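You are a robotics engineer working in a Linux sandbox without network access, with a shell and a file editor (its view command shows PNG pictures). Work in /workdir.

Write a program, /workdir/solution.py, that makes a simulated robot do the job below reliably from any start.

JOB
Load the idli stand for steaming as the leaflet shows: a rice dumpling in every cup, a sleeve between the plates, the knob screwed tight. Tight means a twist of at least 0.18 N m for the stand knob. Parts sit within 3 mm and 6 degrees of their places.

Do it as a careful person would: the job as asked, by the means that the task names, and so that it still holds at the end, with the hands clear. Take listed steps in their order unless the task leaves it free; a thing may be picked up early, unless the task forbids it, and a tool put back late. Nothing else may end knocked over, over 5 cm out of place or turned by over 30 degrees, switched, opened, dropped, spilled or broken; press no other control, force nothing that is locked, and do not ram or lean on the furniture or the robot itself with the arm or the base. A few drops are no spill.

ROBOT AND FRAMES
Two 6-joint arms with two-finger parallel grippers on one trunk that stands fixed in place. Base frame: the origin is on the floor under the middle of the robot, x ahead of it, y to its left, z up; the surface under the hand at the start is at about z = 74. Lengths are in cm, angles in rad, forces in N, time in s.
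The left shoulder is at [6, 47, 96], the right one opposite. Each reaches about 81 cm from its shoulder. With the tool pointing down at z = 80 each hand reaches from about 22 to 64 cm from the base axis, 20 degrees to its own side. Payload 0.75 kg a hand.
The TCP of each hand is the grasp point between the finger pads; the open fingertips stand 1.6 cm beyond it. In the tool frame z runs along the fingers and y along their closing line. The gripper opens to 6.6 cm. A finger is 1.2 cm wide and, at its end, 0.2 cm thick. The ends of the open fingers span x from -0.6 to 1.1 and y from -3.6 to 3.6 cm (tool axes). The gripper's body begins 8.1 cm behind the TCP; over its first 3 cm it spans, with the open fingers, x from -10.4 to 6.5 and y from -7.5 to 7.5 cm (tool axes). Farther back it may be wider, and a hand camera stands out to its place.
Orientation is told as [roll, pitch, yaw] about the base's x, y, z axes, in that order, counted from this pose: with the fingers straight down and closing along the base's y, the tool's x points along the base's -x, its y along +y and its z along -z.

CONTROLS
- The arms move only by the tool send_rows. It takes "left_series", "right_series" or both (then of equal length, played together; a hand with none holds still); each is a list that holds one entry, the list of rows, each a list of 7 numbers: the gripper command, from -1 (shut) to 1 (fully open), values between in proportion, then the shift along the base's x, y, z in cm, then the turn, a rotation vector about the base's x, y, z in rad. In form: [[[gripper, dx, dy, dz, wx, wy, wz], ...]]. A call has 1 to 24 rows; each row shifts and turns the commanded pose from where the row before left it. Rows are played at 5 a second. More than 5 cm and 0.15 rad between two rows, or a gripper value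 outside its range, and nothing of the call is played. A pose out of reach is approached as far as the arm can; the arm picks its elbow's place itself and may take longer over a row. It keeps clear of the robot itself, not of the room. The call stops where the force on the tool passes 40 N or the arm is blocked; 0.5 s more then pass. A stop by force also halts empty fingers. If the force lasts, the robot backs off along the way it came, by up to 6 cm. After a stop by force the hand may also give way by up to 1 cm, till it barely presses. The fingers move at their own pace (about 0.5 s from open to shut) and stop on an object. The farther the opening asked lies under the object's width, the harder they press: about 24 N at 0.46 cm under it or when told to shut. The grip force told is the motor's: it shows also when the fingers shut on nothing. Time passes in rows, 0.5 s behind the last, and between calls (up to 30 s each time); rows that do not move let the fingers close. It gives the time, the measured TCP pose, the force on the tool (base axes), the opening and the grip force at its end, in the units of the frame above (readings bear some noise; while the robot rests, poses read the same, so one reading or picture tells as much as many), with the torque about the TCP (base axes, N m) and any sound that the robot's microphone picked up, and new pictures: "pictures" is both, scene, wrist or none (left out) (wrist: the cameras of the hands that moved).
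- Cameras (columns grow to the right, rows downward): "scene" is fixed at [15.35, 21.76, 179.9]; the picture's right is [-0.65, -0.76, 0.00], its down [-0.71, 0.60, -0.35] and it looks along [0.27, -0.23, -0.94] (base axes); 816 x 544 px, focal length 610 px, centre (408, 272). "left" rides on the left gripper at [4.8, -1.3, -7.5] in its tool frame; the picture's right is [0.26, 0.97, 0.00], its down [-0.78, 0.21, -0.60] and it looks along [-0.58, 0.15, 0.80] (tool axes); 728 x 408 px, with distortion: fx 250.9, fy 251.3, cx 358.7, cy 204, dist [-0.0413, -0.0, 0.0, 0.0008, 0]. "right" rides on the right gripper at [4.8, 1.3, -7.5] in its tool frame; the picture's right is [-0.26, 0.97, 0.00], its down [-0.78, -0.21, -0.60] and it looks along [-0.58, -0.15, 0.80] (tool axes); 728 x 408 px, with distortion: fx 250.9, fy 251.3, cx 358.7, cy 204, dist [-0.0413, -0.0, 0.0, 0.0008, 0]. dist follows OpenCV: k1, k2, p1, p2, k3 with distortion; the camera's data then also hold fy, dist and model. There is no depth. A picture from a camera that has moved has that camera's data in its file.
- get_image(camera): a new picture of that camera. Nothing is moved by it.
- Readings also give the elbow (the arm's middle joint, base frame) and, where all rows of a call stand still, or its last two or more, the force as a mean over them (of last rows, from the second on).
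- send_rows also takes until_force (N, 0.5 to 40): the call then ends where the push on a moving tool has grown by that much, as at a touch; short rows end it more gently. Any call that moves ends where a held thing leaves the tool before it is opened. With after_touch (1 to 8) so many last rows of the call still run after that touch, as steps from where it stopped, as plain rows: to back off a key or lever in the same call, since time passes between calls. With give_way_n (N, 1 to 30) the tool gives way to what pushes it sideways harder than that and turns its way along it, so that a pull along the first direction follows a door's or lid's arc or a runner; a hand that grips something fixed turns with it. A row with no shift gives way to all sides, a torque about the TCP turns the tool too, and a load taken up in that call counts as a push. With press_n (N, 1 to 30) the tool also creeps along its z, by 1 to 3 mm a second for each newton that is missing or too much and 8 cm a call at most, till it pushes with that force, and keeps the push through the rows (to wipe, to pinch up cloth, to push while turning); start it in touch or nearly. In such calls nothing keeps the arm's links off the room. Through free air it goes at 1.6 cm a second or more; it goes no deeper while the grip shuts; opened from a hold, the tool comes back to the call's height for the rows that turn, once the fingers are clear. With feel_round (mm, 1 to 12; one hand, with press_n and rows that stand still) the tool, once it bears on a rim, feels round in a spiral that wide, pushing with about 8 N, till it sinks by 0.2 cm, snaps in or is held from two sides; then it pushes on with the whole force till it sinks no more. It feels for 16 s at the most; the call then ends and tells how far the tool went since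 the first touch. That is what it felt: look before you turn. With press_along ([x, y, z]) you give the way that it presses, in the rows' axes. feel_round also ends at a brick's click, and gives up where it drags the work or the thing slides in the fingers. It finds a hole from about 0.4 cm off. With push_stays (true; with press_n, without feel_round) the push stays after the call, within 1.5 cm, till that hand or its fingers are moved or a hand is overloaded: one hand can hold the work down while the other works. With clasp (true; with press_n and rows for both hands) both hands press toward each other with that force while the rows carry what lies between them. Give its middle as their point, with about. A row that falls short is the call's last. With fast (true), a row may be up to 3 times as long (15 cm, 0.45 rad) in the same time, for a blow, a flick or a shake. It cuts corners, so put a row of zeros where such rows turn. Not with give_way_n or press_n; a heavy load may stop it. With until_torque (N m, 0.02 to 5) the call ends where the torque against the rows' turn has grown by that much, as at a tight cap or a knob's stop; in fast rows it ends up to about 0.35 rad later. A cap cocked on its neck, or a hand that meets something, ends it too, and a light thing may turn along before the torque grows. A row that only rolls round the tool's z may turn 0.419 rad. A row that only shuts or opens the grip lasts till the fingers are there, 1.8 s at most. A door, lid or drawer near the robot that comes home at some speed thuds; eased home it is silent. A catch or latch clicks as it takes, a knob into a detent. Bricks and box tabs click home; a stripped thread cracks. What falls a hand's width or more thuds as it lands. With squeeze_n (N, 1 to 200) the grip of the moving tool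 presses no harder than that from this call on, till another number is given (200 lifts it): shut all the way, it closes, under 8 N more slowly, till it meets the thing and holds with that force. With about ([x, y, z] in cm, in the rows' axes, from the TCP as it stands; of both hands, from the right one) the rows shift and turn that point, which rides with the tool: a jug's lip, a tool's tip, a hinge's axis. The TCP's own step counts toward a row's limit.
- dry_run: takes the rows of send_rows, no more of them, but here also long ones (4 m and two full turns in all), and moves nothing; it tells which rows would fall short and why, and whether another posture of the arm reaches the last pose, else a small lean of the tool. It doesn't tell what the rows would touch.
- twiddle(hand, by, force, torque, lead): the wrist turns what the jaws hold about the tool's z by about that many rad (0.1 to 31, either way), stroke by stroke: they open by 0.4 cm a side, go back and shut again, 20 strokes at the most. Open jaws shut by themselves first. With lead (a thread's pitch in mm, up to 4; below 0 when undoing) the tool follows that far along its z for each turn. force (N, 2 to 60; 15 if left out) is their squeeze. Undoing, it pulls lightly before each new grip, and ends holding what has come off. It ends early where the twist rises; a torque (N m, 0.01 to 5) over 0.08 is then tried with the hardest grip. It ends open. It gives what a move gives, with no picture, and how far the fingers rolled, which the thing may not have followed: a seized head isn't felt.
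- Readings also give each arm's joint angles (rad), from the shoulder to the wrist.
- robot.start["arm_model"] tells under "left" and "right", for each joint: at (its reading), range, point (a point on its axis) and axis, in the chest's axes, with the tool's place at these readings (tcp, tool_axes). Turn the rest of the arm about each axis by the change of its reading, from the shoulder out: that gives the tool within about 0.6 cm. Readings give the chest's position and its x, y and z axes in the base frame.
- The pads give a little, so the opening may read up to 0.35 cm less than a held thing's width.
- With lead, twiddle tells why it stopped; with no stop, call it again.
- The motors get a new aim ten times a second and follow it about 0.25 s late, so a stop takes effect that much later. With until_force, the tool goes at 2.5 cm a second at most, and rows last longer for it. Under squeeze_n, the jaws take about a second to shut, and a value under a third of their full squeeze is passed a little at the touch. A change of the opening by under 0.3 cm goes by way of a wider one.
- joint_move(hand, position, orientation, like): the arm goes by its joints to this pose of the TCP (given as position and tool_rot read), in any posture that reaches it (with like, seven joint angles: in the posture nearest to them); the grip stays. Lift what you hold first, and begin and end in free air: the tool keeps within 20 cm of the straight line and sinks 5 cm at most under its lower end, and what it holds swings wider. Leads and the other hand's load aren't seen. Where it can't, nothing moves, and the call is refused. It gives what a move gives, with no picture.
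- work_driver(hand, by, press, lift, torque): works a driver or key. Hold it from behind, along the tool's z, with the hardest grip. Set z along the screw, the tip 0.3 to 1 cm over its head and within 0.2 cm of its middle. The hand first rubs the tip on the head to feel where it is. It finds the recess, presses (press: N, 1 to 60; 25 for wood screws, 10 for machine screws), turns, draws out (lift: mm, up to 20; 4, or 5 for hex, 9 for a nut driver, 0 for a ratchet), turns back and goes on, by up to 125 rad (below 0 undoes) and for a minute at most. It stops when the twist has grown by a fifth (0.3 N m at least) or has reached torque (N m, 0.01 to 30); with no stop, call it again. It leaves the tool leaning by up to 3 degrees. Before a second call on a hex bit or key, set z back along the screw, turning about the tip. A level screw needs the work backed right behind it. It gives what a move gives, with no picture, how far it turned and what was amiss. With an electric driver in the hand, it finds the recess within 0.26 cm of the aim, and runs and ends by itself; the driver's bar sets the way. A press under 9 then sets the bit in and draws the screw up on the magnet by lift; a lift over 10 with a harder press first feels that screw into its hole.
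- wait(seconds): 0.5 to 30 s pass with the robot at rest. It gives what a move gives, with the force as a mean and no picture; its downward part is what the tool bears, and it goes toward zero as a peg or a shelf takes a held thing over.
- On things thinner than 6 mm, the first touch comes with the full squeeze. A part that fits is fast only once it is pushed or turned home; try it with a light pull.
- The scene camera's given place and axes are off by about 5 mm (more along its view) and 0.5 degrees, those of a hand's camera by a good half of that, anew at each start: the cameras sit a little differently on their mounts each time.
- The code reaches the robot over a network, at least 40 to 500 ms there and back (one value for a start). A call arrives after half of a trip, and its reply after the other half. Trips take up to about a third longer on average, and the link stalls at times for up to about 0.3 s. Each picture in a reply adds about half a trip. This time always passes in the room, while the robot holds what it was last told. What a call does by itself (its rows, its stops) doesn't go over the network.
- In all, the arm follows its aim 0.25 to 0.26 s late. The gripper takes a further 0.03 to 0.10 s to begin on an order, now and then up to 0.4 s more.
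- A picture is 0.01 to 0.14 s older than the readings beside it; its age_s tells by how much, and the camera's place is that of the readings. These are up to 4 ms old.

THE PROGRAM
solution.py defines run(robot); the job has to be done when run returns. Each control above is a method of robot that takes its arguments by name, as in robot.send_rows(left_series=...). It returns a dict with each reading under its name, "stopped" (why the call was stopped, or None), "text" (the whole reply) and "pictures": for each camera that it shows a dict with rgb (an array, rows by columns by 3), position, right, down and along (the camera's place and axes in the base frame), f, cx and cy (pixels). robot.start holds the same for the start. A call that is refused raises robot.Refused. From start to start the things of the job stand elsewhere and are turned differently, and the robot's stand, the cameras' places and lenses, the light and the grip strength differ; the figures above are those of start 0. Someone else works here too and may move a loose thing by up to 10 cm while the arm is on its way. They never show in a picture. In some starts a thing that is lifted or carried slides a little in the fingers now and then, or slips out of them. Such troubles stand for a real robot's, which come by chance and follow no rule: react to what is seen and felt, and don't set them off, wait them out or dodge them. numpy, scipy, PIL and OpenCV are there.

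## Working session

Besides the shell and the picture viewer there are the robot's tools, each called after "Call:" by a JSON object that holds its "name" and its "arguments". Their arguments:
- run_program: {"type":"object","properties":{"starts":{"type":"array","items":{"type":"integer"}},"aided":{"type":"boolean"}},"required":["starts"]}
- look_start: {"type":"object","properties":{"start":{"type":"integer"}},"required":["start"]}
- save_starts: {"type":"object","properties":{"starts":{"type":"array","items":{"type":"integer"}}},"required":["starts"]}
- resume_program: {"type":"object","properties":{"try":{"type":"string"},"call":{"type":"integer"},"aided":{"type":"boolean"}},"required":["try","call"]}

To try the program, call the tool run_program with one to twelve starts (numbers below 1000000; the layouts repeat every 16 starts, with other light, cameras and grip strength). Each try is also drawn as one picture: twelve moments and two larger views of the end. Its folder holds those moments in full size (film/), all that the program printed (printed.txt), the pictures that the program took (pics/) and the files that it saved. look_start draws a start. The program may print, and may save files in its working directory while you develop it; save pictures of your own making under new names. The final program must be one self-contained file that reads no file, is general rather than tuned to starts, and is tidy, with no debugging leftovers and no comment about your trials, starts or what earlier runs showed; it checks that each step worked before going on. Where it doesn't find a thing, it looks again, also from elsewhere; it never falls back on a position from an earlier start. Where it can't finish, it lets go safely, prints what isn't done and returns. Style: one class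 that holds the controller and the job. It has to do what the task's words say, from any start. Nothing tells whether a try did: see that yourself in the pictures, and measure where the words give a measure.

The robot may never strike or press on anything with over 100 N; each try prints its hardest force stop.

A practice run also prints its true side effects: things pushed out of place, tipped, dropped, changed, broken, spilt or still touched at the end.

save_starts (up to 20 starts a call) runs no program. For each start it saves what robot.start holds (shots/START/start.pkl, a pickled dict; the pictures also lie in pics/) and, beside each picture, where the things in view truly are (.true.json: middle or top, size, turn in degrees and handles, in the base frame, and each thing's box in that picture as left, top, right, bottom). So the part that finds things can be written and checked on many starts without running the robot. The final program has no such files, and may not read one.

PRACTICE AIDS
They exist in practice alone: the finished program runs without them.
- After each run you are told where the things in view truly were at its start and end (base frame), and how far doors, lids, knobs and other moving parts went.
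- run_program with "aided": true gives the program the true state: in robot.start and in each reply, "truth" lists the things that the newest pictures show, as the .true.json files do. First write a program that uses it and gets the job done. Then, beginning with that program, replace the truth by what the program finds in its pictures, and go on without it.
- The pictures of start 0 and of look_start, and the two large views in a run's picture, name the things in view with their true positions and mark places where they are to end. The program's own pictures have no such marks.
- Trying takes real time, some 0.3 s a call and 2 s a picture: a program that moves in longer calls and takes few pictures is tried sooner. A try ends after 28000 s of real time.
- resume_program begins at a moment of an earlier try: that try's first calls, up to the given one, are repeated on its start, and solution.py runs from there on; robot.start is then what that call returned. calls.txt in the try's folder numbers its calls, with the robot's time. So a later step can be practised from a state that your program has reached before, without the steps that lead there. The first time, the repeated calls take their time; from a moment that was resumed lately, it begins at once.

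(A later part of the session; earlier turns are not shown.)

```bash
cd /workdir && cat src/a_base.py src/b_find.py
```

```text
"""Loads the idli stand as its leaflet shows: three plates, each filled with four dumplings,
the middle one staggered, a sleeve between each two, and the knob screwed tight on top.

Lengths are in cm and angles in rad. A part's place is the middle of its foot.
"""
import itertools
import math
from types import SimpleNamespace as Record

import cv2
import numpy as np
from scipy.ndimage import gaussian_filter1d, map_coordinates
from scipy.optimize import least_squares

deg = math.radians
TAU = 2 * math.pi
EYE, UP = np.eye(3), np.array([0.0, 0.0, 1.0])
DOWN, MIRROR = np.diag([-1.0, 1.0, -1.0]), np.diag([1.0, -1.0, 1.0])

# The table and the parts.
TABLE, BOARD = 74.0, 74.9
BASE_RADIUS, COLLAR_TOP, ROD_RADIUS, ROD_TOP = 6.2, 1.8, 0.4, 16.3
PLATE_RADIUS, BEAD, DECK, HUB_RADIUS, HUB_TOP, CUP_RADIUS, CUP_CIRCLE = 7.66, 0.2, 1.41, 1.09, 3.2, 2.53, 4.5
DUMPLING_RADIUS, DUMPLING_HALF, DUMPLING_MIDDLE, CUP_FLOOR = 1.88, 1.79, 1.58, 0.25
SLEEVE_RADIUS, SLEEVE_TOP = 1.1, 1.8
KNOB_RADIUS, KNOB_STEM, KNOB_NECK, KNOB_TOP = 1.55, 1.0, 1.75, 3.0
THREAD, THREAD_RADIUS, PITCH = 1.3, 0.35, 0.125

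# The arms: link lengths, joint friction as a dead band, and sag under their own weight.
UPPER_ARM, FOREARM, HAND, ELBOW_BEND = math.hypot(30, 6), 30.0, 20.0, math.atan2(6, 30)
DEAD_BAND = np.array([2.3, 19.0, 8.5, 2.3, 3.3, 3.5]) * 1e-3
SAG = np.array([[0, 14, 0, 0, 0, 0], [0, 14, 6, 0, 0, 0], [0, 7, -4, 10, 15, 0]]).T * 1e-3
YIELD = np.array([0, 0.5, 0.5, 1.0, 1.0, 0]) * 1e-4
OPEN, HOVER, DROP, STROKE = 6.6, 4.5, 0.9, 2.7

# The wrist's torque (N m, its friction included) at which the knob begins to bear, and is tight.
SNUG, TIGHT = 0.12, 0.3

# After so many seconds with nothing more on the stand, the job is given up.
PATIENCE = 1000

# The stand is loaded where both arms reach it well.
SITE = np.array([31.0, -2.0, TABLE])

# The table and the robot's platform, as wide posts (x, y, radius, top, rounding).
FURNITURE = [(0, 0, 200, TABLE, 0), (-1e4, 0, 1e4 + 19.5, 82.5, 0)]


# ---------------------------------------------------------------- geometry

def vec(*values):
    return np.array(values, float)


def norm(v):
    return float(np.linalg.norm(v))


def wrap(angle, period=TAU):
    return (angle + period / 2) % period - period / 2


def rot(vector):
    return cv2.Rodrigues(np.array(vector, float))[0]


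def rotvec(R):
    axis = vec(R[2, 1] - R[1, 2], R[0, 2] - R[2, 0], R[1, 0] - R[0, 1]) / 2
    sine = norm(axis)
    return axis if sine < 1e-9 else axis * math.atan2(sine, (np.trace(R) - 1) / 2) / sine


def ry(angle):
    c, s = math.cos(angle), math.sin(angle)
    return np.array([[c, 0, s], [0, 1, 0], [-s, 0, c]])


def rz(angle):
    c, s = math.cos(angle), math.sin(angle)
    return np.array([[c, -s, 0], [s, c, 0], [0, 0, 1]])


def bearing(v):
    return math.atan2(v[1], v[0])


def heading(angle):
    return vec(math.cos(angle), math.sin(angle), 0)


def apart(a, b):
    """The level distance between two places."""
    return math.hypot(a[0] - b[0], a[1] - b[1])


def attitude(yaw, tilt):
    """Tool axes with the fingers raised by tilt from straight down, toward the bearing yaw."""
    return rz(yaw) @ ry(-tilt) @ DOWN


# ---------------------------------------------------------------- kinematics

def links(q):
    """The frames of turret, upper arm, forearm and tool of a right arm."""
    turret = rz(q[0])
    fore = turret @ ry(q[1] + q[2])
    return turret, turret @ ry(q[1] + ELBOW_BEND), fore, fore @ rz(q[3]) @ ry(q[4]) @ rz(q[5])


def forward(arm, q):
    _, upper, fore, tool = links(q)
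    p = UPPER_ARM * upper[:, 2] + FOREARM * fore[:, 2] + HAND * tool[:, 2]
    return arm.shoulder + arm.side @ p, arm.side @ tool @ arm.side


def inverse(arm, p, R):
    """The joint angles for a tool pose, elbow up; None where it is out of reach."""
    R = arm.side @ R @ arm.side
    wrist = arm.side @ (p - arm.shoulder) - HAND * R[:, 2]
    cosine = (wrist @ wrist - UPPER_ARM ** 2 - FOREARM ** 2) / (2 * UPPER_ARM * FOREARM)
    if abs(cosine) > 1:
        return None
    elbow = math.acos(cosine)
    lift = (math.atan2(math.hypot(wrist[0], wrist[1]), wrist[2])
            - math.atan2(FOREARM * math.sin(elbow), UPPER_ARM + FOREARM * cosine))
    W = (rz(bearing(wrist)) @ ry(lift + elbow)).T @ R
    return vec(bearing(wrist), lift - ELBOW_BEND, elbow + ELBOW_BEND, math.atan2(W[1, 2], W[0, 2]),
               math.acos(np.clip(W[2, 2], -1, 1)), math.atan2(W[2, 1], -W[2, 0]))


def levers(q):
    """For each joint, the torque arm of a unit weight at the end of each unit link."""
    turret, upper, fore, tool = links(q)
    axes = np.array([UP, turret[:, 1], turret[:, 1], fore[:, 2], fore @ rz(q[3])[:, 1], tool[:, 2]])
    table = np.zeros((6, 3))
    for column, (link, joints) in enumerate(((upper[:, 2], 2), (fore[:, 2], 3), (tool[:, 2], 6))):
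        table[:joints, column] = axes[:joints, 0] * link[1] - axes[:joints, 1] * link[0]
    return table


# ---------------------------------------------------------------- outlines of the parts
# An outline takes the camera's place in the part's frame; it gives edge points and tangents.

def ring(radius, z, count, at=(0, 0), middle=0.0, span=TAU):
    a = middle + span * ((np.arange(count) + 0.5) / count - 0.5)
    return (np.c_[at[0] + radius * np.cos(a), at[1] + radius * np.sin(a), np.full(count, z)],
            np.c_[-np.sin(a), np.cos(a), np.zeros(count)])


def spread(radius, eye):
    """Half the angle over which an upright cylinder's side is seen."""
    return math.acos(min(1.0, radius / max(math.hypot(eye[0], eye[1]), 1e-6)))


def flanks(radius, low, high, count, eye):
    z = np.linspace(low, high, count)[:, None] * UP
    return (np.vstack([radius * heading(bearing(eye) + s * spread(radius, eye)) + z for s in (1, -1)]),
            np.tile(UP, (2 * count, 1)))


def cylinder(radius, low, high, eye, whole_face=False):
    """A cylinder's silhouette, with all of the edge of the end that faces the camera if asked."""
    near = 2 * spread(radius, eye)
    pieces = [flanks(radius, low + 0.2, high - 0.2, int(3.5 * (high - low)) * (near > 0), eye)]
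    for z, facing in ((low, eye[2] < low), (high, eye[2] > high)):
        middle, span = (bearing(-eye), TAU - near * (not whole_face)) if facing else (bearing(eye), near)
        pieces.append(ring(radius, z, int(4.7 * radius * span), middle=middle, span=span))
    return join(*pieces)


def clear_of(outline, radius, low, high, eye):
    """The part of an outline whose lines of sight miss a cylinder."""
    sights = outline[0] - eye
    sights /= np.linalg.norm(sights, axis=1, keepdims=True)
    line = outline[0] + np.linspace(-4, 4, 60)[:, None, None] * sights
    inside = (np.hypot(line[..., 0], line[..., 1]) < radius) & (line[..., 2] > low) & (line[..., 2] < high)
    return tuple(array[~inside.any(0)] for array in outline)


def join(*pieces):
    return np.vstack([p[0] for p in pieces]), np.vstack([p[1] for p in pieces])


def cup_places():
    return [CUP_CIRCLE * heading(k * TAU / 4) for k in range(4)]


def rim_outline(eye):
    """The outer edge of a plate's rolled rim."""
    points, tangents = ring(PLATE_RADIUS - BEAD, DECK - 0.04, 96)
    out = np.cross(tangents, points - eye)
    out *= np.sign((out * points)[:, :2].sum(1, keepdims=True)) / np.linalg.norm(out, axis=1, keepdims=True)
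    return points + BEAD * out, tangents


def plate_outline(eye):
    inner_rim = [ring(PLATE_RADIUS - BEAD + 0.02, DECK, 64)] if norm(eye) < 16 else []
    return join(rim_outline(eye), *inner_rim, ring(HUB_RADIUS - 0.04, HUB_TOP, 24),
                *[ring(CUP_RADIUS, DECK, 28, cup) for cup in cup_places()])


def dumpling_outline(eye):
    size = vec(DUMPLING_RADIUS, DUMPLING_RADIUS, DUMPLING_HALF)
    e = (eye - DUMPLING_MIDDLE * UP) / size
    far = max(norm(e), 1.01)
    e = e / norm(e)
    u = np.cross(e, vec(0.31, 0.53, 0.11))
    u /= norm(u)
    v = np.cross(e, u)
    t = np.arange(40)[:, None] * TAU / 40
    edge = e / far + math.sqrt(1 - far ** -2) * (u * np.cos(t) + v * np.sin(t))
    return edge * size + DUMPLING_MIDDLE * UP, (v * np.cos(t) - u * np.sin(t)) * size


def sleeve_outline(eye):
    return cylinder(SLEEVE_RADIUS, 0, SLEEVE_TOP, eye, whole_face=True)


def knob_outline(eye):
    head, stem = (KNOB_RADIUS, KNOB_NECK, KNOB_TOP, eye), (KNOB_STEM, 0, KNOB_NECK, eye)
    return join(clear_of(cylinder(*head), *stem), clear_of(cylinder(*stem), *head))


def stand_outline(eye):
    return join(ring(BASE_RADIUS, 0.4, 72), flanks(ROD_RADIUS, COLLAR_TOP + 0.5, ROD_TOP - 0.3, 20, eye))


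def finger_outline(eye):
    """The inner, end and outer edges of both open fingers, in the tool's frame."""
    corners = np.array([(-1.785, 0.45, -3.0), (-0.145, 0, 1.505), (0.85, 0.03, 1.595), (1.425, 1.535, -1.5)])
    fingers = [(corners + [0, OPEN / 2, 0]) * [1, s, 1] for s in (1, -1)]
    return join(*[(np.linspace(a, b, count + 2)[1:-1], np.tile((b - a) / norm(b - a), (count, 1)))
                  for finger in fingers for a, b, count in zip(finger, finger[1:], (14, 6, 12))])


# ---------------------------------------------------------------- pictures

def camera_axes(picture):
    u, _, vt = np.linalg.svd(np.array([picture["right"], picture["down"], picture["along"]], float))
    return u @ vt


def make_view(picture, position, axes):
    """A picture with its camera (axes as rows), prepared for finding edges."""
    lab = cv2.cvtColor(picture["rgb"].astype(np.float32) / 255, cv2.COLOR_RGB2Lab)
    return Record(position=position, axes=axes, tensors={},
                  focal=vec(picture["f"], picture.get("fy", picture["f"])),
                  centre=vec(picture["cx"], picture["cy"]) - 0.5,
                  lens=np.array(picture.get("dist", np.zeros(5)), float),
                  lab=cv2.GaussianBlur(lab * np.float32([1, 1.6, 1.6]), (0, 0), 0.6),
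                  hidden=np.zeros(lab.shape[:2], np.uint8))


def project(view, points):
    local = (points - view.position) @ view.axes.T
    x = local[..., :2] / np.maximum(local[..., 2:], 1e-3)
    r2, k = np.minimum((x * x).sum(-1, keepdims=True), 5.0), view.lens
    bent = x * (1 + r2 * (k[0] + r2 * (k[1] + r2 * k[4])))
    bent += 2 * x * (x[..., :1] * k[3] + x[..., 1:] * k[2]) + r2 * k[[3, 2]]
    return bent * view.focal + view.centre


def hide(view, bodies, margin=3):
    """The view without the pixels that these convex bodies (sets of points) cover."""
    hidden = view.hidden.copy()
    for body in bodies:
        body = body[(body - view.position) @ view.axes[2] > 0.5]
        if len(body) > 2:
            hull = cv2.convexHull(project(view, body).clip(-3000, 3000).round().astype(np.int32))
            cv2.fillConvexPoly(hidden, hull, 1)
            cv2.polylines(hidden, [hull], True, 1, 2 * margin)
    return Record(**{**vars(view), "hidden": hidden})


def visible(view, pixels):
    rows, columns = view.hidden.shape
    u = np.clip(pixels[..., 0], 0, columns - 1).astype(int)
    v = np.clip(pixels[..., 1], 0, rows - 1).astype(int)
    return (u > 1) & (u < columns - 2) & (v > 1) & (v < rows - 2) & (view.hidden[v, u] == 0)


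def sample(image, pixels):
    pixels = pixels.astype(np.float32)
    return cv2.remap(image, pixels[..., 0], pixels[..., 1], cv2.INTER_LINEAR, borderMode=cv2.BORDER_REPLICATE)


def trace(view, outline, place, axes):
    """An outline's points (from the part's place), their pixels, and its normals in the picture."""
    points, tangents = outline(axes.T @ (view.position - place))
    points = points @ axes.T
    pixels = project(view, place + points)
    along = project(view, place + points + 0.01 * tangents @ axes.T) - pixels
    along /= np.linalg.norm(along, axis=1, keepdims=True) + 1e-12
    return points, pixels, along[:, ::-1] * [1, -1]


def edge_score(view, pixels, normals, blur):
    """From 0 to 1: how well each row of pixels lies on edges that run across the normals."""
    if blur not in view.tensors:
        smooth = cv2.GaussianBlur(view.lab, (0, 0), blur)
        gx, gy = (cv2.Sobel(smooth, -1, dx, 1 - dx, scale=blur / 8) for dx in (1, 0))
        view.tensors[blur] = np.dstack([(gx * gx).sum(2), (gx * gy).sum(2), (gy * gy).sum(2)])
    t, (nx, ny) = sample(view.tensors[blur], pixels), normals.T
    across = np.maximum(nx * nx * t[..., 0] + 2 * nx * ny * t[..., 1] + ny * ny * t[..., 2], 0)
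    along = np.maximum(t[..., 0] + t[..., 2] - across, 0)
    strength, seen = np.maximum(np.sqrt(across) - 1.5 * np.sqrt(along), 0), visible(view, pixels)
    return (seen * strength / (strength + 1.5)).sum(-1) / np.maximum(seen.sum(-1), 0.6 * len(normals))


def scan(view, outline, place, axes, reach, height=0.0):
    """Scores a grid of places around a guess; gives the places, their scores and the grid's step."""
    points, _, normals = trace(view, outline, place, axes)
    scale = view.focal[0] / norm(place - view.position)
    step = max(2 / scale, reach / 16)
    level, upright = (np.arange(-round(r / step), round(r / step) + 1) * step for r in (reach, height))
    places = place + np.stack(np.meshgrid(level, level, upright), -1).reshape(-1, 3)
    blur, skip = round(np.clip(1.4 * step * scale, 2, 8)) / 2, max(1, len(points) // 90)
    return places, edge_score(view, project(view, places[:, None] + points[::skip]), normals[::skip], blur), step


def peaks(places, scores, spacing, count):
    found = []
    while len(found) < count and scores.max() > 0:
        best = int(np.argmax(scores))
        found.append(places[best])
        scores = np.where(np.linalg.norm(places - places[best], axis=1) < spacing, 0, scores)
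    return found


def nearest_edges(view, pixels, normals, width):
    """Each pixel's offset along its normal to the best edge within width, and that edge's weight."""
    steps = np.arange(-width - 1, width + 1.01, 0.5)
    line, along = pixels[:, None] + steps[:, None] * normals[:, None], normals[:, None, ::-1] * [-1, 1]
    profile = sum(sample(view.lab, line + k * along) for k in (-1, 0, 1)) / 3
    slope, steps = np.linalg.norm(profile[:, 2:] - profile[:, :-2], axis=2), steps[2:-2]
    is_peak = (slope[:, 1:-1] >= slope[:, :-2]) & (slope[:, 1:-1] >= slope[:, 2:])
    best = np.argmax(np.sqrt(slope[:, 1:-1]) * is_peak * np.exp(-0.5 * (steps / width) ** 2), 1)
    row = np.arange(len(best))
    a, b, c = (slope[row, best + k] for k in range(3))
    offset = steps[best] + 0.25 * np.clip((a - c) / np.minimum(a - 2 * b + c, -1e-6), -1, 1)
    return offset, visible(view, pixels) * is_peak[row, best] * b * b / (b * b + 4)


def fit(view, outline, place, axes, doubt, widths=(5, 3, 2, 2), start=None, slack=0.0):
    """Fits an outline to the picture's edges. doubt: how far off the guess may be, in three
    shifts and three turns. slack: how far the true edges may stray from the outline.
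    The result's quality is the share of the visible outline that lies on edges."""
    slack *= view.focal[0] / norm(place - view.position)
    doubt = np.maximum(np.array(doubt, float), 1e-6)
    change = np.zeros(6) if start is None else np.r_[start - place, 0, 0, 0]
    for width in widths:
        at = place + change[:3]
        points, pixels, normals = trace(view, outline, at, rot(change[3:]) @ axes)
        offset, weight = nearest_edges(view, pixels, normals, width + slack)
        motions = list(EYE) + [np.cross(axis, points) for axis in EYE]
        J = np.stack([((project(view, at + points + 1e-3 * m) - pixels) * normals).sum(1)
                      for m in motions], 1) * 1e3 * doubt
        step = np.zeros(6)
        for _ in range(5):
            w = weight / (1 + ((offset - J @ step) / (0.3 * width + slack)) ** 2) ** 2
            H = J.T @ (J * w[:, None]) + np.eye(6)
            step = np.linalg.solve(H, J.T @ (w * offset) - change / doubt)
        change = change + step * doubt
    seen = visible(view, pixels)
    return Record(place=place + change[:3], axes=rot(change[3:]) @ axes, seen=seen.mean(),
                  quality=(weight * (np.abs(offset - J @ step) < 0.9 + slack)).sum() / max(seen.sum(), 0.3 * len(seen)),
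                  cov=np.linalg.inv(H) * np.outer(doubt, doubt))


# ---------------------------------------------------------------- finding the parts

def upright(axes):
    return axes[2, 2] > 0.85


def middle_of(thing):
    """The point of a thing's axis at which it is held."""
    return thing.place + (thing.part.grasp if upright(thing.axes) else thing.part.waist) * thing.axes[:, 2]


def shades(view, thing):
    """A thing's lightness, that of its darker patches, its colourfulness, and the lightness around it."""
    part = thing.part
    radius, middle = part.face[0], thing.place + part.face[1] * UP
    if not upright(thing.axes):
        radius, middle = 0.4, middle_of(thing)
    face, around = (sample(view.lab, project(view, middle + ring(r, 0, 24)[0])[None])[0]
                    for r in (radius, 1.25 * part.radius + 0.3))
    light, a, b = np.median(face, axis=0)
    return Record(light=light, dark=np.percentile(face[:, 0], 25), colour=math.hypot(a, b) / (light + 16),
                  around=np.median(around[:, 0]))


def looks_white(shade):
    return shade.light > 35 and shade.colour < 0.6 and shade.light > 0.9 * shade.around


def looks_steel(shade):
    return shade.light > 15 and shade.colour < 0.5


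def looks_black(shade):
    """Judged by the darker patches, as a glossy face may mirror the light."""
    return shade.dark < 0.66 * shade.around or shade.dark < 27 and shade.colour < 0.32


def rim_balls(radius, z, size):
    return np.c_[ring(radius - size, z, 16)[0], np.full(16, size)]


# face: a ring where its colour is taken; least: the fit's quality that counts; balls and posts: the shape for
# keeping clear; grasp, waist and width: where it is held, upright or fallen, and how wide it is there;
# squeeze and weight in N.
STAND = Record(name="stand", count=1, outline=stand_outline, rough=stand_outline, radius=BASE_RADIUS,
               face=(4.5, 0.4), looks=looks_steel, least=0.5, balls=rim_balls(BASE_RADIUS, 0.5, 0.5),
               posts=[(BASE_RADIUS, 0.6, 0), (ROD_RADIUS, ROD_TOP, 0)],
               grasp=12.5, width=2 * ROD_RADIUS, squeeze=200, weight=4.5)
PLATE = Record(name="plate", count=3, outline=plate_outline, rough=rim_outline, radius=PLATE_RADIUS,
               face=(7.3, DECK), looks=looks_steel, least=0.45, balls=rim_balls(PLATE_RADIUS, 1.0, 1.0),
               posts=[(PLATE_RADIUS, DECK, 0), (HUB_RADIUS, HUB_TOP, 0)],
               grasp=2.75, width=2 * HUB_RADIUS, squeeze=200, weight=1.0)
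DUMPLING = Record(name="dumpling", count=12, outline=dumpling_outline, rough=dumpling_outline,
                  radius=DUMPLING_RADIUS, face=(0.7, 2.2), looks=looks_white, least=0.66,
                  balls=np.array([[0, 0, 1.7, 1.8]]), posts=[(0, DUMPLING_MIDDLE, 1.85)],
                  grasp=1.8, width=3.7, squeeze=5, weight=0.25)
SLEEVE = Record(name="sleeve", count=2, outline=sleeve_outline, rough=sleeve_outline, radius=SLEEVE_RADIUS,
                face=(0.85, SLEEVE_TOP), looks=looks_steel, least=0.5, balls=np.array([[0, 0, 1.1, 1.1]]),
                posts=[(SLEEVE_RADIUS, SLEEVE_TOP, 0)], grasp=1.25, waist=0.9, width=2 * SLEEVE_RADIUS,
                squeeze=200, weight=0.3)
KNOB = Record(name="knob", count=1, outline=knob_outline, rough=knob_outline, radius=KNOB_RADIUS,
              face=(1.4, 2.4), looks=looks_black, least=0.62, balls=np.array([[0, 0, 1.5, 1.5]]),
              posts=[(KNOB_RADIUS, KNOB_TOP, 0)], grasp=2.3, waist=1.95, width=2 * KNOB_RADIUS,
              squeeze=200, weight=0.2)


def resting_poses(part, fallen):
    """A part's axes and the height of its foot for each way it may rest."""
    poses = [(EYE, 0.0)]
    if fallen and part is SLEEVE:
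        poses += [(rz(k * TAU / 12) @ ry(deg(90)), 1.05) for k in range(6)]
    if fallen and part is KNOB:
        poses += [(rz(k * TAU / 12) @ ry(deg(83)), 1.3) for k in range(12)] + [(ry(deg(180)), KNOB_TOP)]
    return poses


def make_thing(part, place, axes=EYE):
    """A part at a place; one that is about upright is taken to be quite so."""
    return Record(part=part, place=np.array(place, float), axes=rz(bearing(axes[:, 0])) if upright(axes) else axes)


def without(things, others):
    return [t for t in things if all(t is not other for other in others)]


def hulls_of(thing):
    """Convex bodies around a thing, for masking it in pictures."""
    if thing.part is DUMPLING:
        return ball_hulls([np.r_[thing.place + DUMPLING_MIDDLE * UP, DUMPLING_RADIUS]])
    return [thing.place + np.vstack([ring(radius, z, 24)[0] for z in (0, top)]) @ thing.axes.T
            for radius, top, _ in thing.part.posts]


def posts_of(thing):
    """Upright posts (x, y, radius, top, rounding) that hold a thing."""
    if upright(thing.axes):
        return [(*thing.place[:2], radius, thing.place[2] + top, rounding) for radius, top, rounding in thing.part.posts]
    x, y, z = middle_of(thing)
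    return [(x, y, 0, z, 1.25 * thing.part.radius)]


def ball_hulls(balls):
    corners = np.array([c for c in itertools.product((-1, 0, 1), repeat=3) if any(c)], float)
    corners /= np.linalg.norm(corners, axis=1, keepdims=True)
    return [ball[:3] + 1.1 * ball[3] * corners for ball in balls]


def refine(view, part, guess, start, doubt, axes=None):
    """Fits a part from a rough start. A plate's turn is searched for unless axes are given."""
    if part is PLATE and axes is None:
        rim = fit(view, rim_outline, guess, EYE, doubt, start=start)
        yaws = np.arange(30) * TAU / 120
        traces = [trace(view, plate_outline, rim.place, rz(yaw)) for yaw in yaws]
        axes = rz(yaws[np.argmax([edge_score(view, t[1][None], t[2], 1.5)[0] for t in traces])])
        start = rim.place
    found = fit(view, part.outline, guess, EYE if axes is None else axes, doubt, start=start, slack=0.04 * (part is KNOB))
    found.part = part
    found.shown = found.seen > (0.18 if part is PLATE else 0.3)
    found.sure = found.quality > part.least and found.shown and part.looks(shades(view, found))
    return found


def locate(view, part, guess, reach, height=0.15, lean=0.01, axes=None, lenient=False):
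    """The part nearest in looks to what is expected within reach of the guess, or None."""
    places, scores, step = scan(view, part.rough if axes is None else part.outline, guess,
                                EYE if axes is None else axes, reach, height)
    doubt = [reach, reach, height, lean, lean, 0.1 if part is PLATE else lean]
    found = [refine(view, part, guess, start, doubt, axes) for start in peaks(places, scores, 3 * step, 3)]
    found = [f for f in found if f.sure or lenient and f.quality > 0.8 * part.least and f.shown]
    return max(found, key=lambda f: f.quality, default=None)


def has_sleeve(view, place):
    """Whether the bore that ends the stack at a place is seen a sleeve's height farther up."""
    def end(eye):
        return join(ring(SLEEVE_RADIUS - 0.03, 0, 30), ring(0.58, 0, 20, middle=bearing(eye), span=3.4))

    low, high = (fit(view, end, place + z * UP, EYE, [0.08] * 3 + [0] * 3, (2, 2)).quality for z in (0, SLEEVE_TOP))
    return high > low + 0.05


def dumpling_in(view, cup):
    """The dumpling in a cup, or None. Beside steel that mirrors the light it need not look white."""
    found = locate(view, DUMPLING, cup, 0.6, 0.15, lenient=True)
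    if found is None or apart(found.place, cup) > 0.9 or abs(found.place[2] - cup[2]) > 0.35:
        return None
    shade = shades(view, found)
    if not (looks_white(shade) or found.quality > 0.64 and shade.light > 55):
        return None
    return fit(view, dumpling_outline, cup, EYE, [0.5, 0.5, 0.02, 0, 0, 0], start=np.r_[found.place[:2], cup[2]])


def knob_height(view, seat):
    """How far the knob on the rod is above its seat, by where its line of sight meets the rod; None if unseen."""
    found = locate(view, KNOB, seat + 0.2 * UP, 0.5, 0.8)
    if found is None or apart(found.place, seat) > 1.0:
        return None
    sight_line = middle_of(found) - view.position
    middle = view.position + sight_line * apart(seat, view.position) / apart(found.place, view.position)
    return middle[2] - KNOB.grasp - seat[2]


def locate_rod(view, foot, low):
    """The top of the stand's rod, by its two flanks above the height low; None if they are unseen."""
    side, step = heading(bearing(foot - view.position) + TAU / 4), 0.025
    depths, across = np.arange(0.2, min(ROD_TOP - low - 0.2, 6), 0.1), np.arange(-80, 81) * step
    pixels = project(view, foot + (ROD_TOP - depths)[:, None, None] * UP + across[:, None] * side)
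    pixel = norm(foot + ROD_TOP * UP - view.position) / view.focal[0] / step
    strip = gaussian_filter1d(cv2.blur(sample(view.lab, pixels), (1, 5)), 0.5 * pixel, axis=1, order=1)
    slope, seen = pixel * np.linalg.norm(strip, axis=2), 1.0 * visible(view, pixels)
    edges = seen * slope / (slope + gaussian_filter1d(slope, 3 * pixel, axis=1) + 0.5)
    offsets, radius = across[28:-28], np.where(depths < THREAD, THREAD_RADIUS, ROD_RADIUS)
    scores = np.ones(len(offsets))
    for flank in (offsets[:, None] - radius, offsets[:, None] + radius):
        at = np.broadcast_arrays(np.arange(len(depths)), (flank - across[0]) / step)
        found, rows = (map_coordinates(image, at, order=1).sum(1) for image in (edges, seen))
        scores *= np.sqrt(found / np.maximum(rows, 15))
    best = int(np.argmax(scores))
    if scores[best] < 0.47:
        return None
    return Record(place=foot + ROD_TOP * UP + offsets[best] * side, quality=scores[best])


def candidates(view, part, level, axes=EYE, farthest=200):
    """Fits of a part with about these axes and its foot at about this level, within the arms' reach."""
    tiles = [vec(x, y, level) for x, y in itertools.product(np.arange(20, 72, 6.0), np.arange(-60, 67, 6.0))]
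    tiles = [tile for tile in tiles if (tile - view.position) @ view.axes[2] > 6 and norm(tile - view.position) < farthest
             and visible(view, project(view, tile + ring(3, 0, 8)[0])).any()]
    if not tiles:
        return []
    places, scores, _ = zip(*(scan(view, part.rough, tile, axes, 3.1) for tile in tiles))
    count, lean = (40 if part.radius < 3 else 10, 0.01) if upright(axes) else (10, 0.15)
    doubt = [1, 1, 0.5, lean, lean, 0.1 if part is PLATE else lean]
    fits = [refine(view, part, start, start, doubt, None if upright(axes) else axes)
            for start in peaks(np.vstack(places), np.concatenate(scores), 0.7 * part.radius, count)]
    return [f for f in fits if f.sure and f.seen > 0.6]


def distinct(fits):
    """The best of each cluster of fits, the best first."""
    found = []
    for f in sorted(fits, key=lambda f: -f.quality):
        if all(apart(middle_of(f), middle_of(g)) > 0.85 * (f.part.radius + g.part.radius) for g in found):
            found.append(f)
    return found


def survey(view, part, level):
    """All upright parts of one kind that a picture shows."""
    return distinct(candidates(view, part, level))


def survey_views(views, part, levels, fallen):
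    """The parts of one kind on which several pictures agree, resting on one of some levels close together."""
    found = []
    for view, (axes, height) in itertools.product(views, resting_poses(part, fallen)):
        doubt = [0.2] * 3 + [0.01 if upright(axes) else 0.06] * 3
        for f, level in itertools.product(candidates(view, part, np.mean(levels) + height, axes, 32), levels):
            sight_line = f.place - view.position
            place = view.position + sight_line * (level + height - view.position[2]) / sight_line[2]
            fits = [g for g in (refine(each, part, place, place, doubt, f.axes) for each in views) if g.seen > 0.6]
            if len(fits) > 1:
                quality = np.mean([g.quality * (1 if g.sure else 0.7) for g in fits]) + 0.03 * upright(axes)
                found.append(Record(part=part, place=np.mean([g.place for g in fits], axis=0), axes=f.axes, quality=quality))
    return distinct([f for f in found if f.quality > 0.66])
```

```bash
cd /workdir && cat src/c_arm.py src/d_ctl.py
```

```text
# ---------------------------------------------------------------- the arms

def make_arm(start, name):
    """An arm's model. error holds its six joint offsets and its camera's shift and turn."""
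    model, picture = start["arm_model"][name], start["pictures"][name]
    arm = Record(name=name, sign=1 if name == "left" else -1, side=MIRROR if name == "left" else EYE,
                 shoulder=np.round(start["chest position"], 1) + model["point"][1],
                 limits=np.delete(model["range"], 2, 0).T, error=np.zeros(12),
                 sliding=np.zeros(6), bias=np.zeros(6), load=0.0, opening=OPEN, held=None, gripped=0.0,
                 snags=0, adrift=True)
    read(arm, start)
    arm.command = arm.q
    arm.lens_place, arm.lens_axes = arm.R.T @ (picture["position"] - arm.p), camera_axes(picture) @ arm.R
    arm.lens_shift, arm.lens_doubt = measure_mount(make_view(picture, arm.lens_place, arm.lens_axes))
    return arm


def measure_mount(view):
    """How far a hand's camera sits off its told place, by its view of the fingers, and how surely."""
    places, scores, step = scan(view, finger_outline, np.zeros(3), EYE, 0.9, 0.9)
    best = max((fit(view, finger_outline, np.zeros(3), EYE, [0.3] * 3 + [deg(0.3)] * 3, (5, 4, 3, 2, 2), start)
                for start in peaks(places, scores, 3 * step, 4)), key=lambda f: f.quality)
    if best.quality < 0.6:
        return np.zeros(3), 0.3
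    return best.axes.T @ (view.position - best.place) - view.position, 0.06


def read(arm, reply):
    roll, pitch, yaw = reply[arm.name + "_tool_rot"]
    told = np.delete(reply[arm.name + "_joint angles"], 2)
    finer = inverse(arm, vec(*reply[arm.name + "_position"]), rz(yaw) @ ry(pitch) @ rot([roll, 0, 0]) @ DOWN)
    set_joints(arm, finer if finer is not None and np.abs(finer - told).max() < 0.01 else told)
    arm.width = reply[arm.name + "_grip_width"]


def set_joints(arm, q):
    arm.q = q
    arm.p, arm.R = forward(arm, q + arm.error[:6])


def camera_pose(arm, q, error):
    p, R = forward(arm, q + error[:6])
    return p + R @ (arm.lens_place + arm.lens_shift + error[6:9]), arm.lens_axes @ (R @ rot(error[9:])).T


def joints_for(arm, p, R):
    """The joint readings at which the tool truly has this pose; None if that is awkward."""
    q = inverse(arm, p, R)
    if q is None:
        return None
    q = q - arm.error[:6]
    inside = (q > arm.limits[0] + 0.1).all() and (q < arm.limits[1] - [0.1, 0, 0.1, 0.1, 0.1, 0.1]).all()
    return q if inside and q[2] > ELBOW_BEND + 0.3 and q[4] > 0.15 else None


def droop(arm, q):
    """How far the joints' aims must lie beyond q to hold the arm and its load there."""
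    table = levers(q)
    return (table * SAG).sum(1) + arm.load * YIELD * (table @ [UPPER_ARM, FOREARM, HAND])


def grasp_point(thing, R):
    """Where the tool stands when it holds a thing with this attitude: near the fingers' ends,
    and at their very ends where the hand lies flat to reach far."""
    pinch = vec(0.3, 0, 0.4 if thing.part is STAND else 0.9)
    if R[2, 2] < -0.995:
        pinch = vec(0, 0, 0.7)
    elif R[2, 2] > -math.cos(deg(54.5)):
        pinch = vec(0.1, 0, 1.75)
    return middle_of(thing) - R @ pinch


def jaws_for(part):
    """The opening with which the fingers go round a part."""
    return min(part.width + 2.0, 5.3)


def in_hand(arm):
    """The held thing where it is now."""
    return Record(part=arm.held.part, place=arm.p + arm.R @ arm.held.offset, axes=arm.R @ arm.held.turn)


def hold(arm, thing):
    """Notes how a thing sits in the hand."""
    arm.held = Record(part=thing.part, offset=arm.R.T @ (thing.place - arm.p), turn=arm.R.T @ thing.axes)
    arm.load = thing.part.weight


def righting(part, axis):
    """The tool's tilt that sets a part with this axis (in the tool's frame) most upright, and the lean left."""
    tilt = wrap(math.atan2(-axis[0], -axis[2]), TAU / 2 if part is SLEEVE else TAU)
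    possible = float(np.clip(tilt, deg(-40), deg(54)))
    return possible, abs(tilt - possible)


def finger_hulls(arm):
    """Convex bodies around the two fingers, for masking them in pictures."""
    blade = [(-0.4, 0, 1.6), (0.95, 0, 1.6), (-0.4, 0.25, 1.6), (0.95, 0.25, 1.6),
             (1.65, 0, -2.1), (1.65, 1.8, -2.1), (-1.3, 0, -3.8), (-1.3, 2.0, -3.8)]
    root = [(x, y, z) for x, z in ((1.6, -2.1), (2.55, -3.5), (2.6, -5.0), (-1.3, -3.8), (-2.0, -8), (2.0, -8))
            for y in (0, 2.5)]
    return [arm.p + ((np.array(body) + [0, arm.width / 2, 0]) * [1, s, 1]) @ arm.R.T
            for body in (blade, root) for s in (1, -1)]


def arm_balls(arm, q, opening=None):
    """Balls (x, y, z, radius) that fill the hand, the forearm and what the hand holds."""
    half = (opening or arm.width) / 2
    finger = [(-0.1, 0.15, 1.35, 0.25), (0.6, 0.15, 1.35, 0.25), (-0.2, 0.35, 0.2, 0.45), (0.7, 0.35, 0.2, 0.45),
              (-0.3, 0.65, -1.2, 0.7), (0.8, 0.65, -1.2, 0.7), (-0.5, 0.9, -2.6, 0.9), (1.2, 0.9, -2.6, 0.9),
              (-1.0, 1.1, -4.5, 1.2), (2.0, 1.1, -4.3, 1.2)]
    balls = [(x, s * (half + y), z, r) for x, y, z, r in finger for s in (1, -1)]
    balls += [(0, y, -8.3, 1.9) for y in (-6, -4, -2, 0, 2, 4, 6)] + [(0, 0, -z, 3.2) for z in (11.5, 14, 17, 20)]
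    balls += [(5.4, -1.3 * arm.sign, -7.8, 1.3), (3.2, -arm.sign, -8.4, 0.8), (-4.5, 0, -12.3, 0.8)]
    balls += [(x, y, -11.5, 1.8) for x in (-7.3, -9.0) for y in (-1, 1)]
    balls = np.array(balls, float)
    if arm.held:
        load = arm.held.part.balls.copy()
        load[:, :3] = arm.held.offset + load[:, :3] @ arm.held.turn.T
        balls = np.vstack([balls, load])
    p, R = forward(arm, q + arm.error[:6])
    balls[:, :3] = p + balls[:, :3] @ R.T
    back = arm.side @ links(q + arm.error[:6])[2][:, 2]
    return np.vstack([balls, [np.r_[p - HAND * R[:, 2] - d * back, 3.2] for d in range(4, 31, 4)]])


def gap_to_posts(balls, posts):
    """The least gap between balls and upright posts (x, y, radius, top, rounding)."""
    out = np.linalg.norm(balls[:, None, :2] - posts[:, :2], axis=2) - posts[:, 2]
    over = balls[:, 2:3] - posts[:, 3]
    gaps = np.hypot(np.maximum(out, 0), np.maximum(over, 0)) + np.minimum(np.maximum(out, over), 0)
    return float((gaps - posts[:, 4] - balls[:, 3:]).min(initial=99))


def gap_to_balls(balls, others):
    return float((np.linalg.norm(balls[:, None, :3] - others[:, :3], axis=2) - balls[:, 3:] - others[:, 3]).min())


def segment(arm, start, end, jointwise=False):
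    """Closely spaced joint readings from one set to another, straight in space or in the joints."""
    (p0, R0), (p1, R1) = (forward(arm, q + arm.error[:6]) for q in (start, end))
    count = int(max(norm(p1 - p0) / 1.5, np.abs(end - start).max() / 0.08)) + 1
    shares = np.arange(1, count + 1) / count
    if jointwise or np.abs(end - start).max() < 0.05:
        return [start + (end - start) * s for s in shares]
    turn = rotvec(R1 @ R0.T)
    path = [joints_for(arm, p0 + (p1 - p0) * s, rot(turn * s) @ R0) for s in shares[:-1]] + [end]
    if any(q is None for q in path) or np.abs(np.diff([start] + path, axis=0)).max() > 0.3:
        return None
    return path


def timed(arm, path, speed):
    """The path as one point for each row, eased at both ends."""
    path = np.array([arm.q] + list(path))
    poses = [forward(arm, q) for q in path]
    times = np.cumsum([0] + [
        max(norm(p1 - p0) / speed, norm(rotvec(R1 @ R0.T)) / 0.58, np.abs(dq).max() / 0.9, 1e-6)
        for (p0, R0), (p1, R1), dq in zip(poses, poses[1:], np.diff(path, axis=0))])
    count = int(times[-1] * 5 * 1.22) + 1
    s = np.arange(1, count + 1) / count
    s = 0.55 * s + 0.45 * s * s * (3 - 2 * s)
    return list(np.array([np.interp(s * times[-1], times, column) for column in path.T]).T)


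def solve_errors(arms, marks, sightings):
    """Joint offsets and camera errors that best explain the sightings of marks of known height.

    A sighting holds a camera (an arm and its joints, or the scene camera's told pose), the
    marks' numbers, their places in the camera's frame and a weight matrix for each."""
    doubt = [np.r_[np.radians([1.5, 1, 1, 3.5, 2, 2.5]), [arm.lens_doubt] * 3, [deg(0.3)] * 3] for arm in arms]
    doubt = np.r_[doubt[0], doubt[1], 0.5, 0.5, 0.8, [deg(0.5)] * 3, np.full(2 * len(marks), 2.0)]

    def unpack(x):
        x = x * doubt
        return x[:24].reshape(2, 12), x[24:30], marks + np.c_[x[30:].reshape(-1, 2), np.zeros(len(marks))]

    def misfit(x):
        errors, scene_error, places = unpack(x)
        rows = [x]
        for s in sightings:
            if s.arm is None:
                position, axes = s.position + scene_error[:3], s.axes @ rot(scene_error[3:]).T
            else:
                position, axes = camera_pose(s.arm, s.q, errors[int(s.arm is arms[1])])
            wrong = np.einsum("nij,nj->ni", s.weights, (places[s.numbers] - position) @ axes.T - s.places)
            rows.append((wrong / (1 + (wrong ** 2).sum(1, keepdims=True) / 9) ** 0.35).ravel())
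        return np.concatenate(rows)

    return unpack(least_squares(misfit, np.zeros(len(doubt)), max_nfev=10).x)


def marks_of(thing):
    """The points by which a plate or a dumpling serves for calibration."""
    if thing.part is PLATE:
        return thing.place + (np.array(cup_places()) + DECK * UP) @ thing.axes.T
    return thing.place[None] + DUMPLING_MIDDLE * UP


def sight(view, things, pivot):
    """Finds known things in the picture of a camera that may be turned by degrees about pivot."""
    def together(eye):
        pieces = [(t, *t.part.outline(t.axes.T @ (eye + pivot - t.place))) for t in things]
        return join(*[(p @ t.axes.T + t.place - pivot, d @ t.axes.T) for t, p, d in pieces])

    points, pixels, normals = trace(view, together, pivot, EYE)
    use = np.flatnonzero(visible(view, pixels))
    if len(use) < 60:
        return {}
    use = use[::len(use) // 150 + 1]
    turns = np.array([rot(w) for w in deg(1) * np.mgrid[-7:8, -7:8, -7:8].reshape(3, -1).T])
    scores = edge_score(view, project(view, pivot + points[use] @ turns.transpose(0, 2, 1)), normals[use], 3.0)
    whole = max((fit(view, together, pivot, turns[i], [0.8] * 3 + [0.04] * 3, (9, 7, 5, 4, 3, 2, 2))
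                 for i in np.argsort(-scores)[:6]), key=lambda f: f.quality)
    found = {}
    for number, t in enumerate(things):
        place = whole.place + whole.axes @ (t.place - pivot)
        f = refine(view, t.part, place, place, [1, 1, 1] + [0.03 * (t.part is PLATE)] * 3, whole.axes @ t.axes)
        if f.sure and f.seen > 0.6:
            found[number] = f
    return found


def make_sighting(view, found, first_mark, arm=None):
    numbers, places, weights = [], [], []
    for number, f in found.items():
        for k, mark in enumerate(marks_of(f)):
            local = view.axes @ (mark - view.position)
            by_size = local * 0.5 * norm(local) / (view.focal[0] * f.part.radius)
            cov = view.axes @ f.cov[:3, :3] @ view.axes.T + np.outer(by_size, by_size) + 0.06 ** 2 * EYE
            numbers.append(first_mark[number] + k)
            places.append(local)
            weights.append(np.linalg.cholesky(np.linalg.inv(cov)).T)
    return Record(arm=arm, q=arm and arm.q, position=view.position, axes=view.axes,
                  numbers=numbers, places=np.array(places), weights=np.array(weights))


class IdliLoader:
    """The controller of both arms, and the job."""

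    def __init__(self, robot):
        self.robot = robot
        self.arms = self.left, self.right = make_arm(robot.start, "left"), make_arm(robot.start, "right")
        self.clock, self.scene_error = robot.start["time"], np.zeros(6)
        self.loose = []  # the stand and the parts that lie about, as last seen
        self.misses = []  # what was taken for a part and not found from close by
        self.lost = []  # parts that slipped or were missed, where that happened
        self.last_places = {}  # for each kind of part, where one was lost last
        self.stack = []  # the parts on the stand, in their order
        self.settled = 0  # how many plates were found rightly turned
        self.touch_ups = 0  # how often a part on the stand was set right
        self.ready = self.tight = False

    # ------------------------------------------------------------ moving

    def call(self, control, **arguments):
        reply = getattr(self.robot, control)(**arguments)
        for arm in self.arms:
            read(arm, reply)
        self.clock = reply["time"]
        return reply

    def other(self, arm):
        return self.arms[arm is self.arms[0]]

    def send(self, arm, steps, **options):
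        """Plays steps (a shift and a turn each); gives the last reply."""
        rows = [[2 * arm.opening / OPEN - 1, *map(float, step)] for step in steps]
        for first in range(0, len(rows), 24):
            reply = self.call("send_rows", **{arm.name + "_series": [rows[first:first + 24]]}, **options)
            if reply["stopped"]:
                break
        return reply

    def play(self, arm, path, speed, learn=True, relax=False):
        """Follows a path of joint readings, aiming past friction and sag. True unless it was stopped."""
        before, previous, aims = arm.q, arm.q, []
        for q in timed(arm, path, speed):
            arm.sliding = np.where(np.abs(q - previous) > 4e-4, np.sign(q - previous), arm.sliding)
            aims.append(q + droop(arm, q) + arm.bias + DEAD_BAND * arm.sliding)
            previous = q
        if relax:
            aims += [aims[-1]] * 2 + [aims[-1] - DEAD_BAND * arm.sliding]
        steps, (p0, R0) = [], forward(arm, arm.command)
        for aim in aims:
            p1, R1 = forward(arm, aim)
            step = np.r_[p1 - p0, rotvec(R1 @ R0.T)]
            count = int(max(norm(step[:3]) / 4.9, norm(step[3:]) / 0.148)) + 1
            steps += [step / count] * count
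            p0, R0 = p1, R1
        reply = self.send(arm, steps)
        if reply["stopped"] or "out of reach" in reply["text"]:
            arm.command, arm.sliding, arm.adrift = arm.q, np.zeros(6), True
            return False
        arm.command = aims[-1]
        if learn:
            far = np.abs(previous - before).max() > 0.1
            arm.bias = arm.bias + (0.9 if far else 0.6) * np.abs(arm.sliding) * (previous - arm.q)
        if relax:
            arm.sliding = np.zeros(6)
        return True

    def jump(self, arm, q):
        """Goes to joint readings by the robot's own way, which also makes the arm's aim known."""
        aim = q + droop(arm, q)
        p, R = forward(arm, aim)
        M = R @ DOWN
        self.call("joint_move", hand=arm.name, position=p.tolist(), like=np.insert(aim, 2, 0).tolist(),
                  orientation=[math.atan2(M[2, 1], M[2, 2]), -math.asin(M[2, 0]), bearing(M[:, 0])])
        arm.command, arm.sliding, arm.bias, arm.adrift = aim, np.zeros(6), np.zeros(6), False

    def follow(self, arm, path, speed, **options):
        if not self.play(arm, path, speed, **options):
            raise RuntimeError(f"the {arm.name} arm was stopped")
        if arm.held and arm.width < 0.78 * arm.gripped:
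            raise RuntimeError(f"the {arm.held.part.name} slipped out of the fingers")

    def move(self, arm, p, R, speed=8.0, within=None, tries=4, **options):
        """Goes straight to a pose nearby and, with within, corrects till it is that near."""
        goal = joints_for(arm, p, R)
        if goal is None:
            raise RuntimeError("a pose is out of reach")
        for _ in range(tries):
            self.follow(arm, segment(arm, arm.q, goal) or segment(arm, arm.q, goal, jointwise=True), speed, **options)
            if within is None or norm(arm.p - p) < within:
                break

    def posts(self, but=None):
        return np.array(FURNITURE + [post for t in self.loose + self.stack if t is not but for post in posts_of(t)])

    def gaps(self, arm, path):
        """For each set of joint readings, how far the arm stays from the parts and the other arm."""
        posts, others = self.posts(), arm_balls(self.other(arm), self.other(arm).q)
        return np.array([min(gap_to_posts(b, posts), gap_to_balls(b, others) - 1.5)
                         for b in (arm_balls(arm, q) for q in path)])

    def route(self, arm, p, R):
        """The lowest clear way to a pose: straight, or up, across and down. None if there is none."""
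        goal = joints_for(arm, p, R)
        if goal is None or self.gaps(arm, [goal])[0] < -0.2:
            return None
        ends, wanted = [(arm.p, arm.R), (p, R)], self.gaps(arm, [arm.q, goal])
        swerves = [np.zeros(3)] + [d * heading(k * TAU / 8) for d in (5, 10) for k in range(8)]
        detours = itertools.product(swerves, np.arange(max(arm.p[2], p[2]), 112, 2.5))
        best, least = None, -0.5
        for detour in [None, *detours]:
            corners = [arm.q, goal]
            if detour:
                corners[1:1] = [self.above(arm, at + detour[0], axes, detour[1]) for at, axes in ends]
            if any(q is None for q in corners):
                continue
            path = []
            for start, end in zip(corners, corners[1:]):
                straight = segment(arm, start, end) if arm.held or np.abs(end - start).max() < 0.6 else None
                path += straight or segment(arm, start, end, jointwise=True)
            places = np.array([forward(arm, q + arm.error[:6])[0] for q in path])
            needed = np.min([gap - 0.2 + 0.25 * np.linalg.norm(places - end[0], axis=1)
                             for gap, end in zip(wanted, ends)], axis=0).clip(max=2.0)
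            spare = (self.gaps(arm, path) - needed).min()
            if spare >= 0:
                return path
            if spare > least:
                best, least = path, spare
        return best

    def above(self, arm, p, R, height):
        """Joint readings for a pose raised to a height, drawn in as far as the reach demands."""
        inward = heading(bearing(arm.shoulder - p))
        options = (joints_for(arm, vec(p[0], p[1], height) + d * inward, R) for d in range(0, 9))
        return next((q for q in options if q is not None), None)

    def travel(self, arm, p, R):
        path = self.route(arm, p, R)
        if path is None:
            raise RuntimeError(f"the {arm.name} arm finds no clear way")
        self.follow(arm, path, 13.0 if arm.held else 19.0)

    def rest_pose(self, arm):
        yaw = -arm.sign * deg(55)
        return arm.shoulder + 27 * heading(yaw) + 5 * UP, attitude(yaw, 0)

    def park(self, arm):
        if norm(arm.p - self.rest_pose(arm)[0]) > 3:
            self.travel(arm, *self.rest_pose(arm))

    def roll(self, arm, angle):
        """Turns the wrist's last joint to an angle; gives the torque on the tool about the upright."""
        turn = forward(arm, arm.command)[1][:, 2] * (angle - arm.command[5])
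        count = int(norm(turn) / 0.4) + 1
        reply = self.send(arm, [np.r_[0, 0, 0, turn / count]] * count)
        if reply["stopped"]:
            arm.command, arm.adrift = arm.q, True
            raise RuntimeError(f"the {arm.name} wrist was stopped")
        arm.command = np.r_[arm.command[:5], angle]
        return reply[arm.name + "_torque"][2]

    def press(self, arm, force):
        """Bears down where the hand is, with this force in N."""
        if arm.load != -force:
            arm.load = -force
            self.move(arm, arm.p, arm.R, learn=False, relax=True)

    def grip(self, arm, opening, **options):
        arm.opening = opening
        self.send(arm, [np.zeros(6)], **options)

    # ------------------------------------------------------------ looking

    def look(self, arm):
        """A picture of the hand's camera, with the fingers and the other hand masked."""
        picture = self.robot.get_image(camera=arm.name)["pictures"][arm.name]
        R = camera_axes(picture).T @ arm.lens_axes
        q = inverse(arm, picture["position"] - R @ arm.lens_place, R)
        if q is not None and np.abs(q - arm.q).max() < 0.05:
            set_joints(arm, q)
        view, other = make_view(picture, *camera_pose(arm, arm.q, arm.error)), self.other(arm)
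        return hide(view, finger_hulls(arm) + ball_hulls(arm_balls(other, other.q)[20:39]))

    def overview(self):
        picture = self.robot.get_image(camera="scene")["pictures"]["scene"]
        view = make_view(picture, picture["position"] + self.scene_error[:3],
                         camera_axes(picture) @ rot(self.scene_error[3:]).T)
        return hide(view, [hull for arm in self.arms for hull in ball_hulls(arm_balls(arm, arm.q))])

    def vantage(self, arm, target, turn, tilt, distance):
        """A pose whose tool axis points at the target, turned away from the arm's own bearing."""
        R = attitude(bearing(target - arm.shoulder) + turn, tilt)
        return target - distance * R[:, 2], R

    def views(self, arm, target, tilt, distance, turns):
        """Pictures of a target from those of these sides (in degrees) that the hand can get to."""
        for turn in turns:
            path = self.route(arm, *self.vantage(arm, target, deg(turn), deg(tilt), distance))
            if path is not None:
                self.follow(arm, path, 19.0, relax=True)
                yield self.look(arm)

    def calibrate(self):
        """Finds each arm's joint offsets and each camera's error from the plates and dumplings."""
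        view = self.overview()
        found = [f for f in survey(view, PLATE, BOARD) + survey(view, DUMPLING, BOARD) if f.quality > 0.62]
        things = [make_thing(f.part, (*f.place[:2], BOARD), f.axes) for f in found]
        targets = [[t.place for t in things if apart(t.place, arm.shoulder) < 60] for arm in self.arms]
        if not all(targets):
            raise RuntimeError("the plates and dumplings are not to be seen")
        first = np.cumsum([0] + [len(marks_of(t)) for t in things])
        marks = np.vstack([marks_of(t) for t in things])
        sightings = [make_sighting(view, dict(enumerate(found)), first)]
        self.loose = list(things)
        self.note_large(view, [STAND])
        sides = ((0, 5, 18), (-45, 38, 15), (-65, 8, 16), (65, 8, 16), (45, 38, 15), (0, 30, 15), (-30, 20, 17), (30, 20, 17))
        for arm, places in zip(self.arms, targets):
            target, count = np.mean(places, axis=0) + 2 * UP, 0
            for view in (view for turn, *pose in sides for view in self.views(arm, target, *pose, [turn])):
                seen = sight(view, things, arm.p)
                if seen:
                    sightings.append(make_sighting(view, seen, first, arm))
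                    errors, self.scene_error, solved = solve_errors(self.arms, marks, sightings)
                    for each, error in zip(self.arms, errors):
                        each.error = error
                        set_joints(each, each.q)
                    for t, a, b in zip(things, first, first[1:]):
                        t.place[:2] = solved[a:b, :2].mean(0)
                    count += 1
                if count == 5:
                    break
            self.park(arm)
            if count < 3:
                raise RuntimeError(f"the {arm.name} hand's camera sees too little")
```

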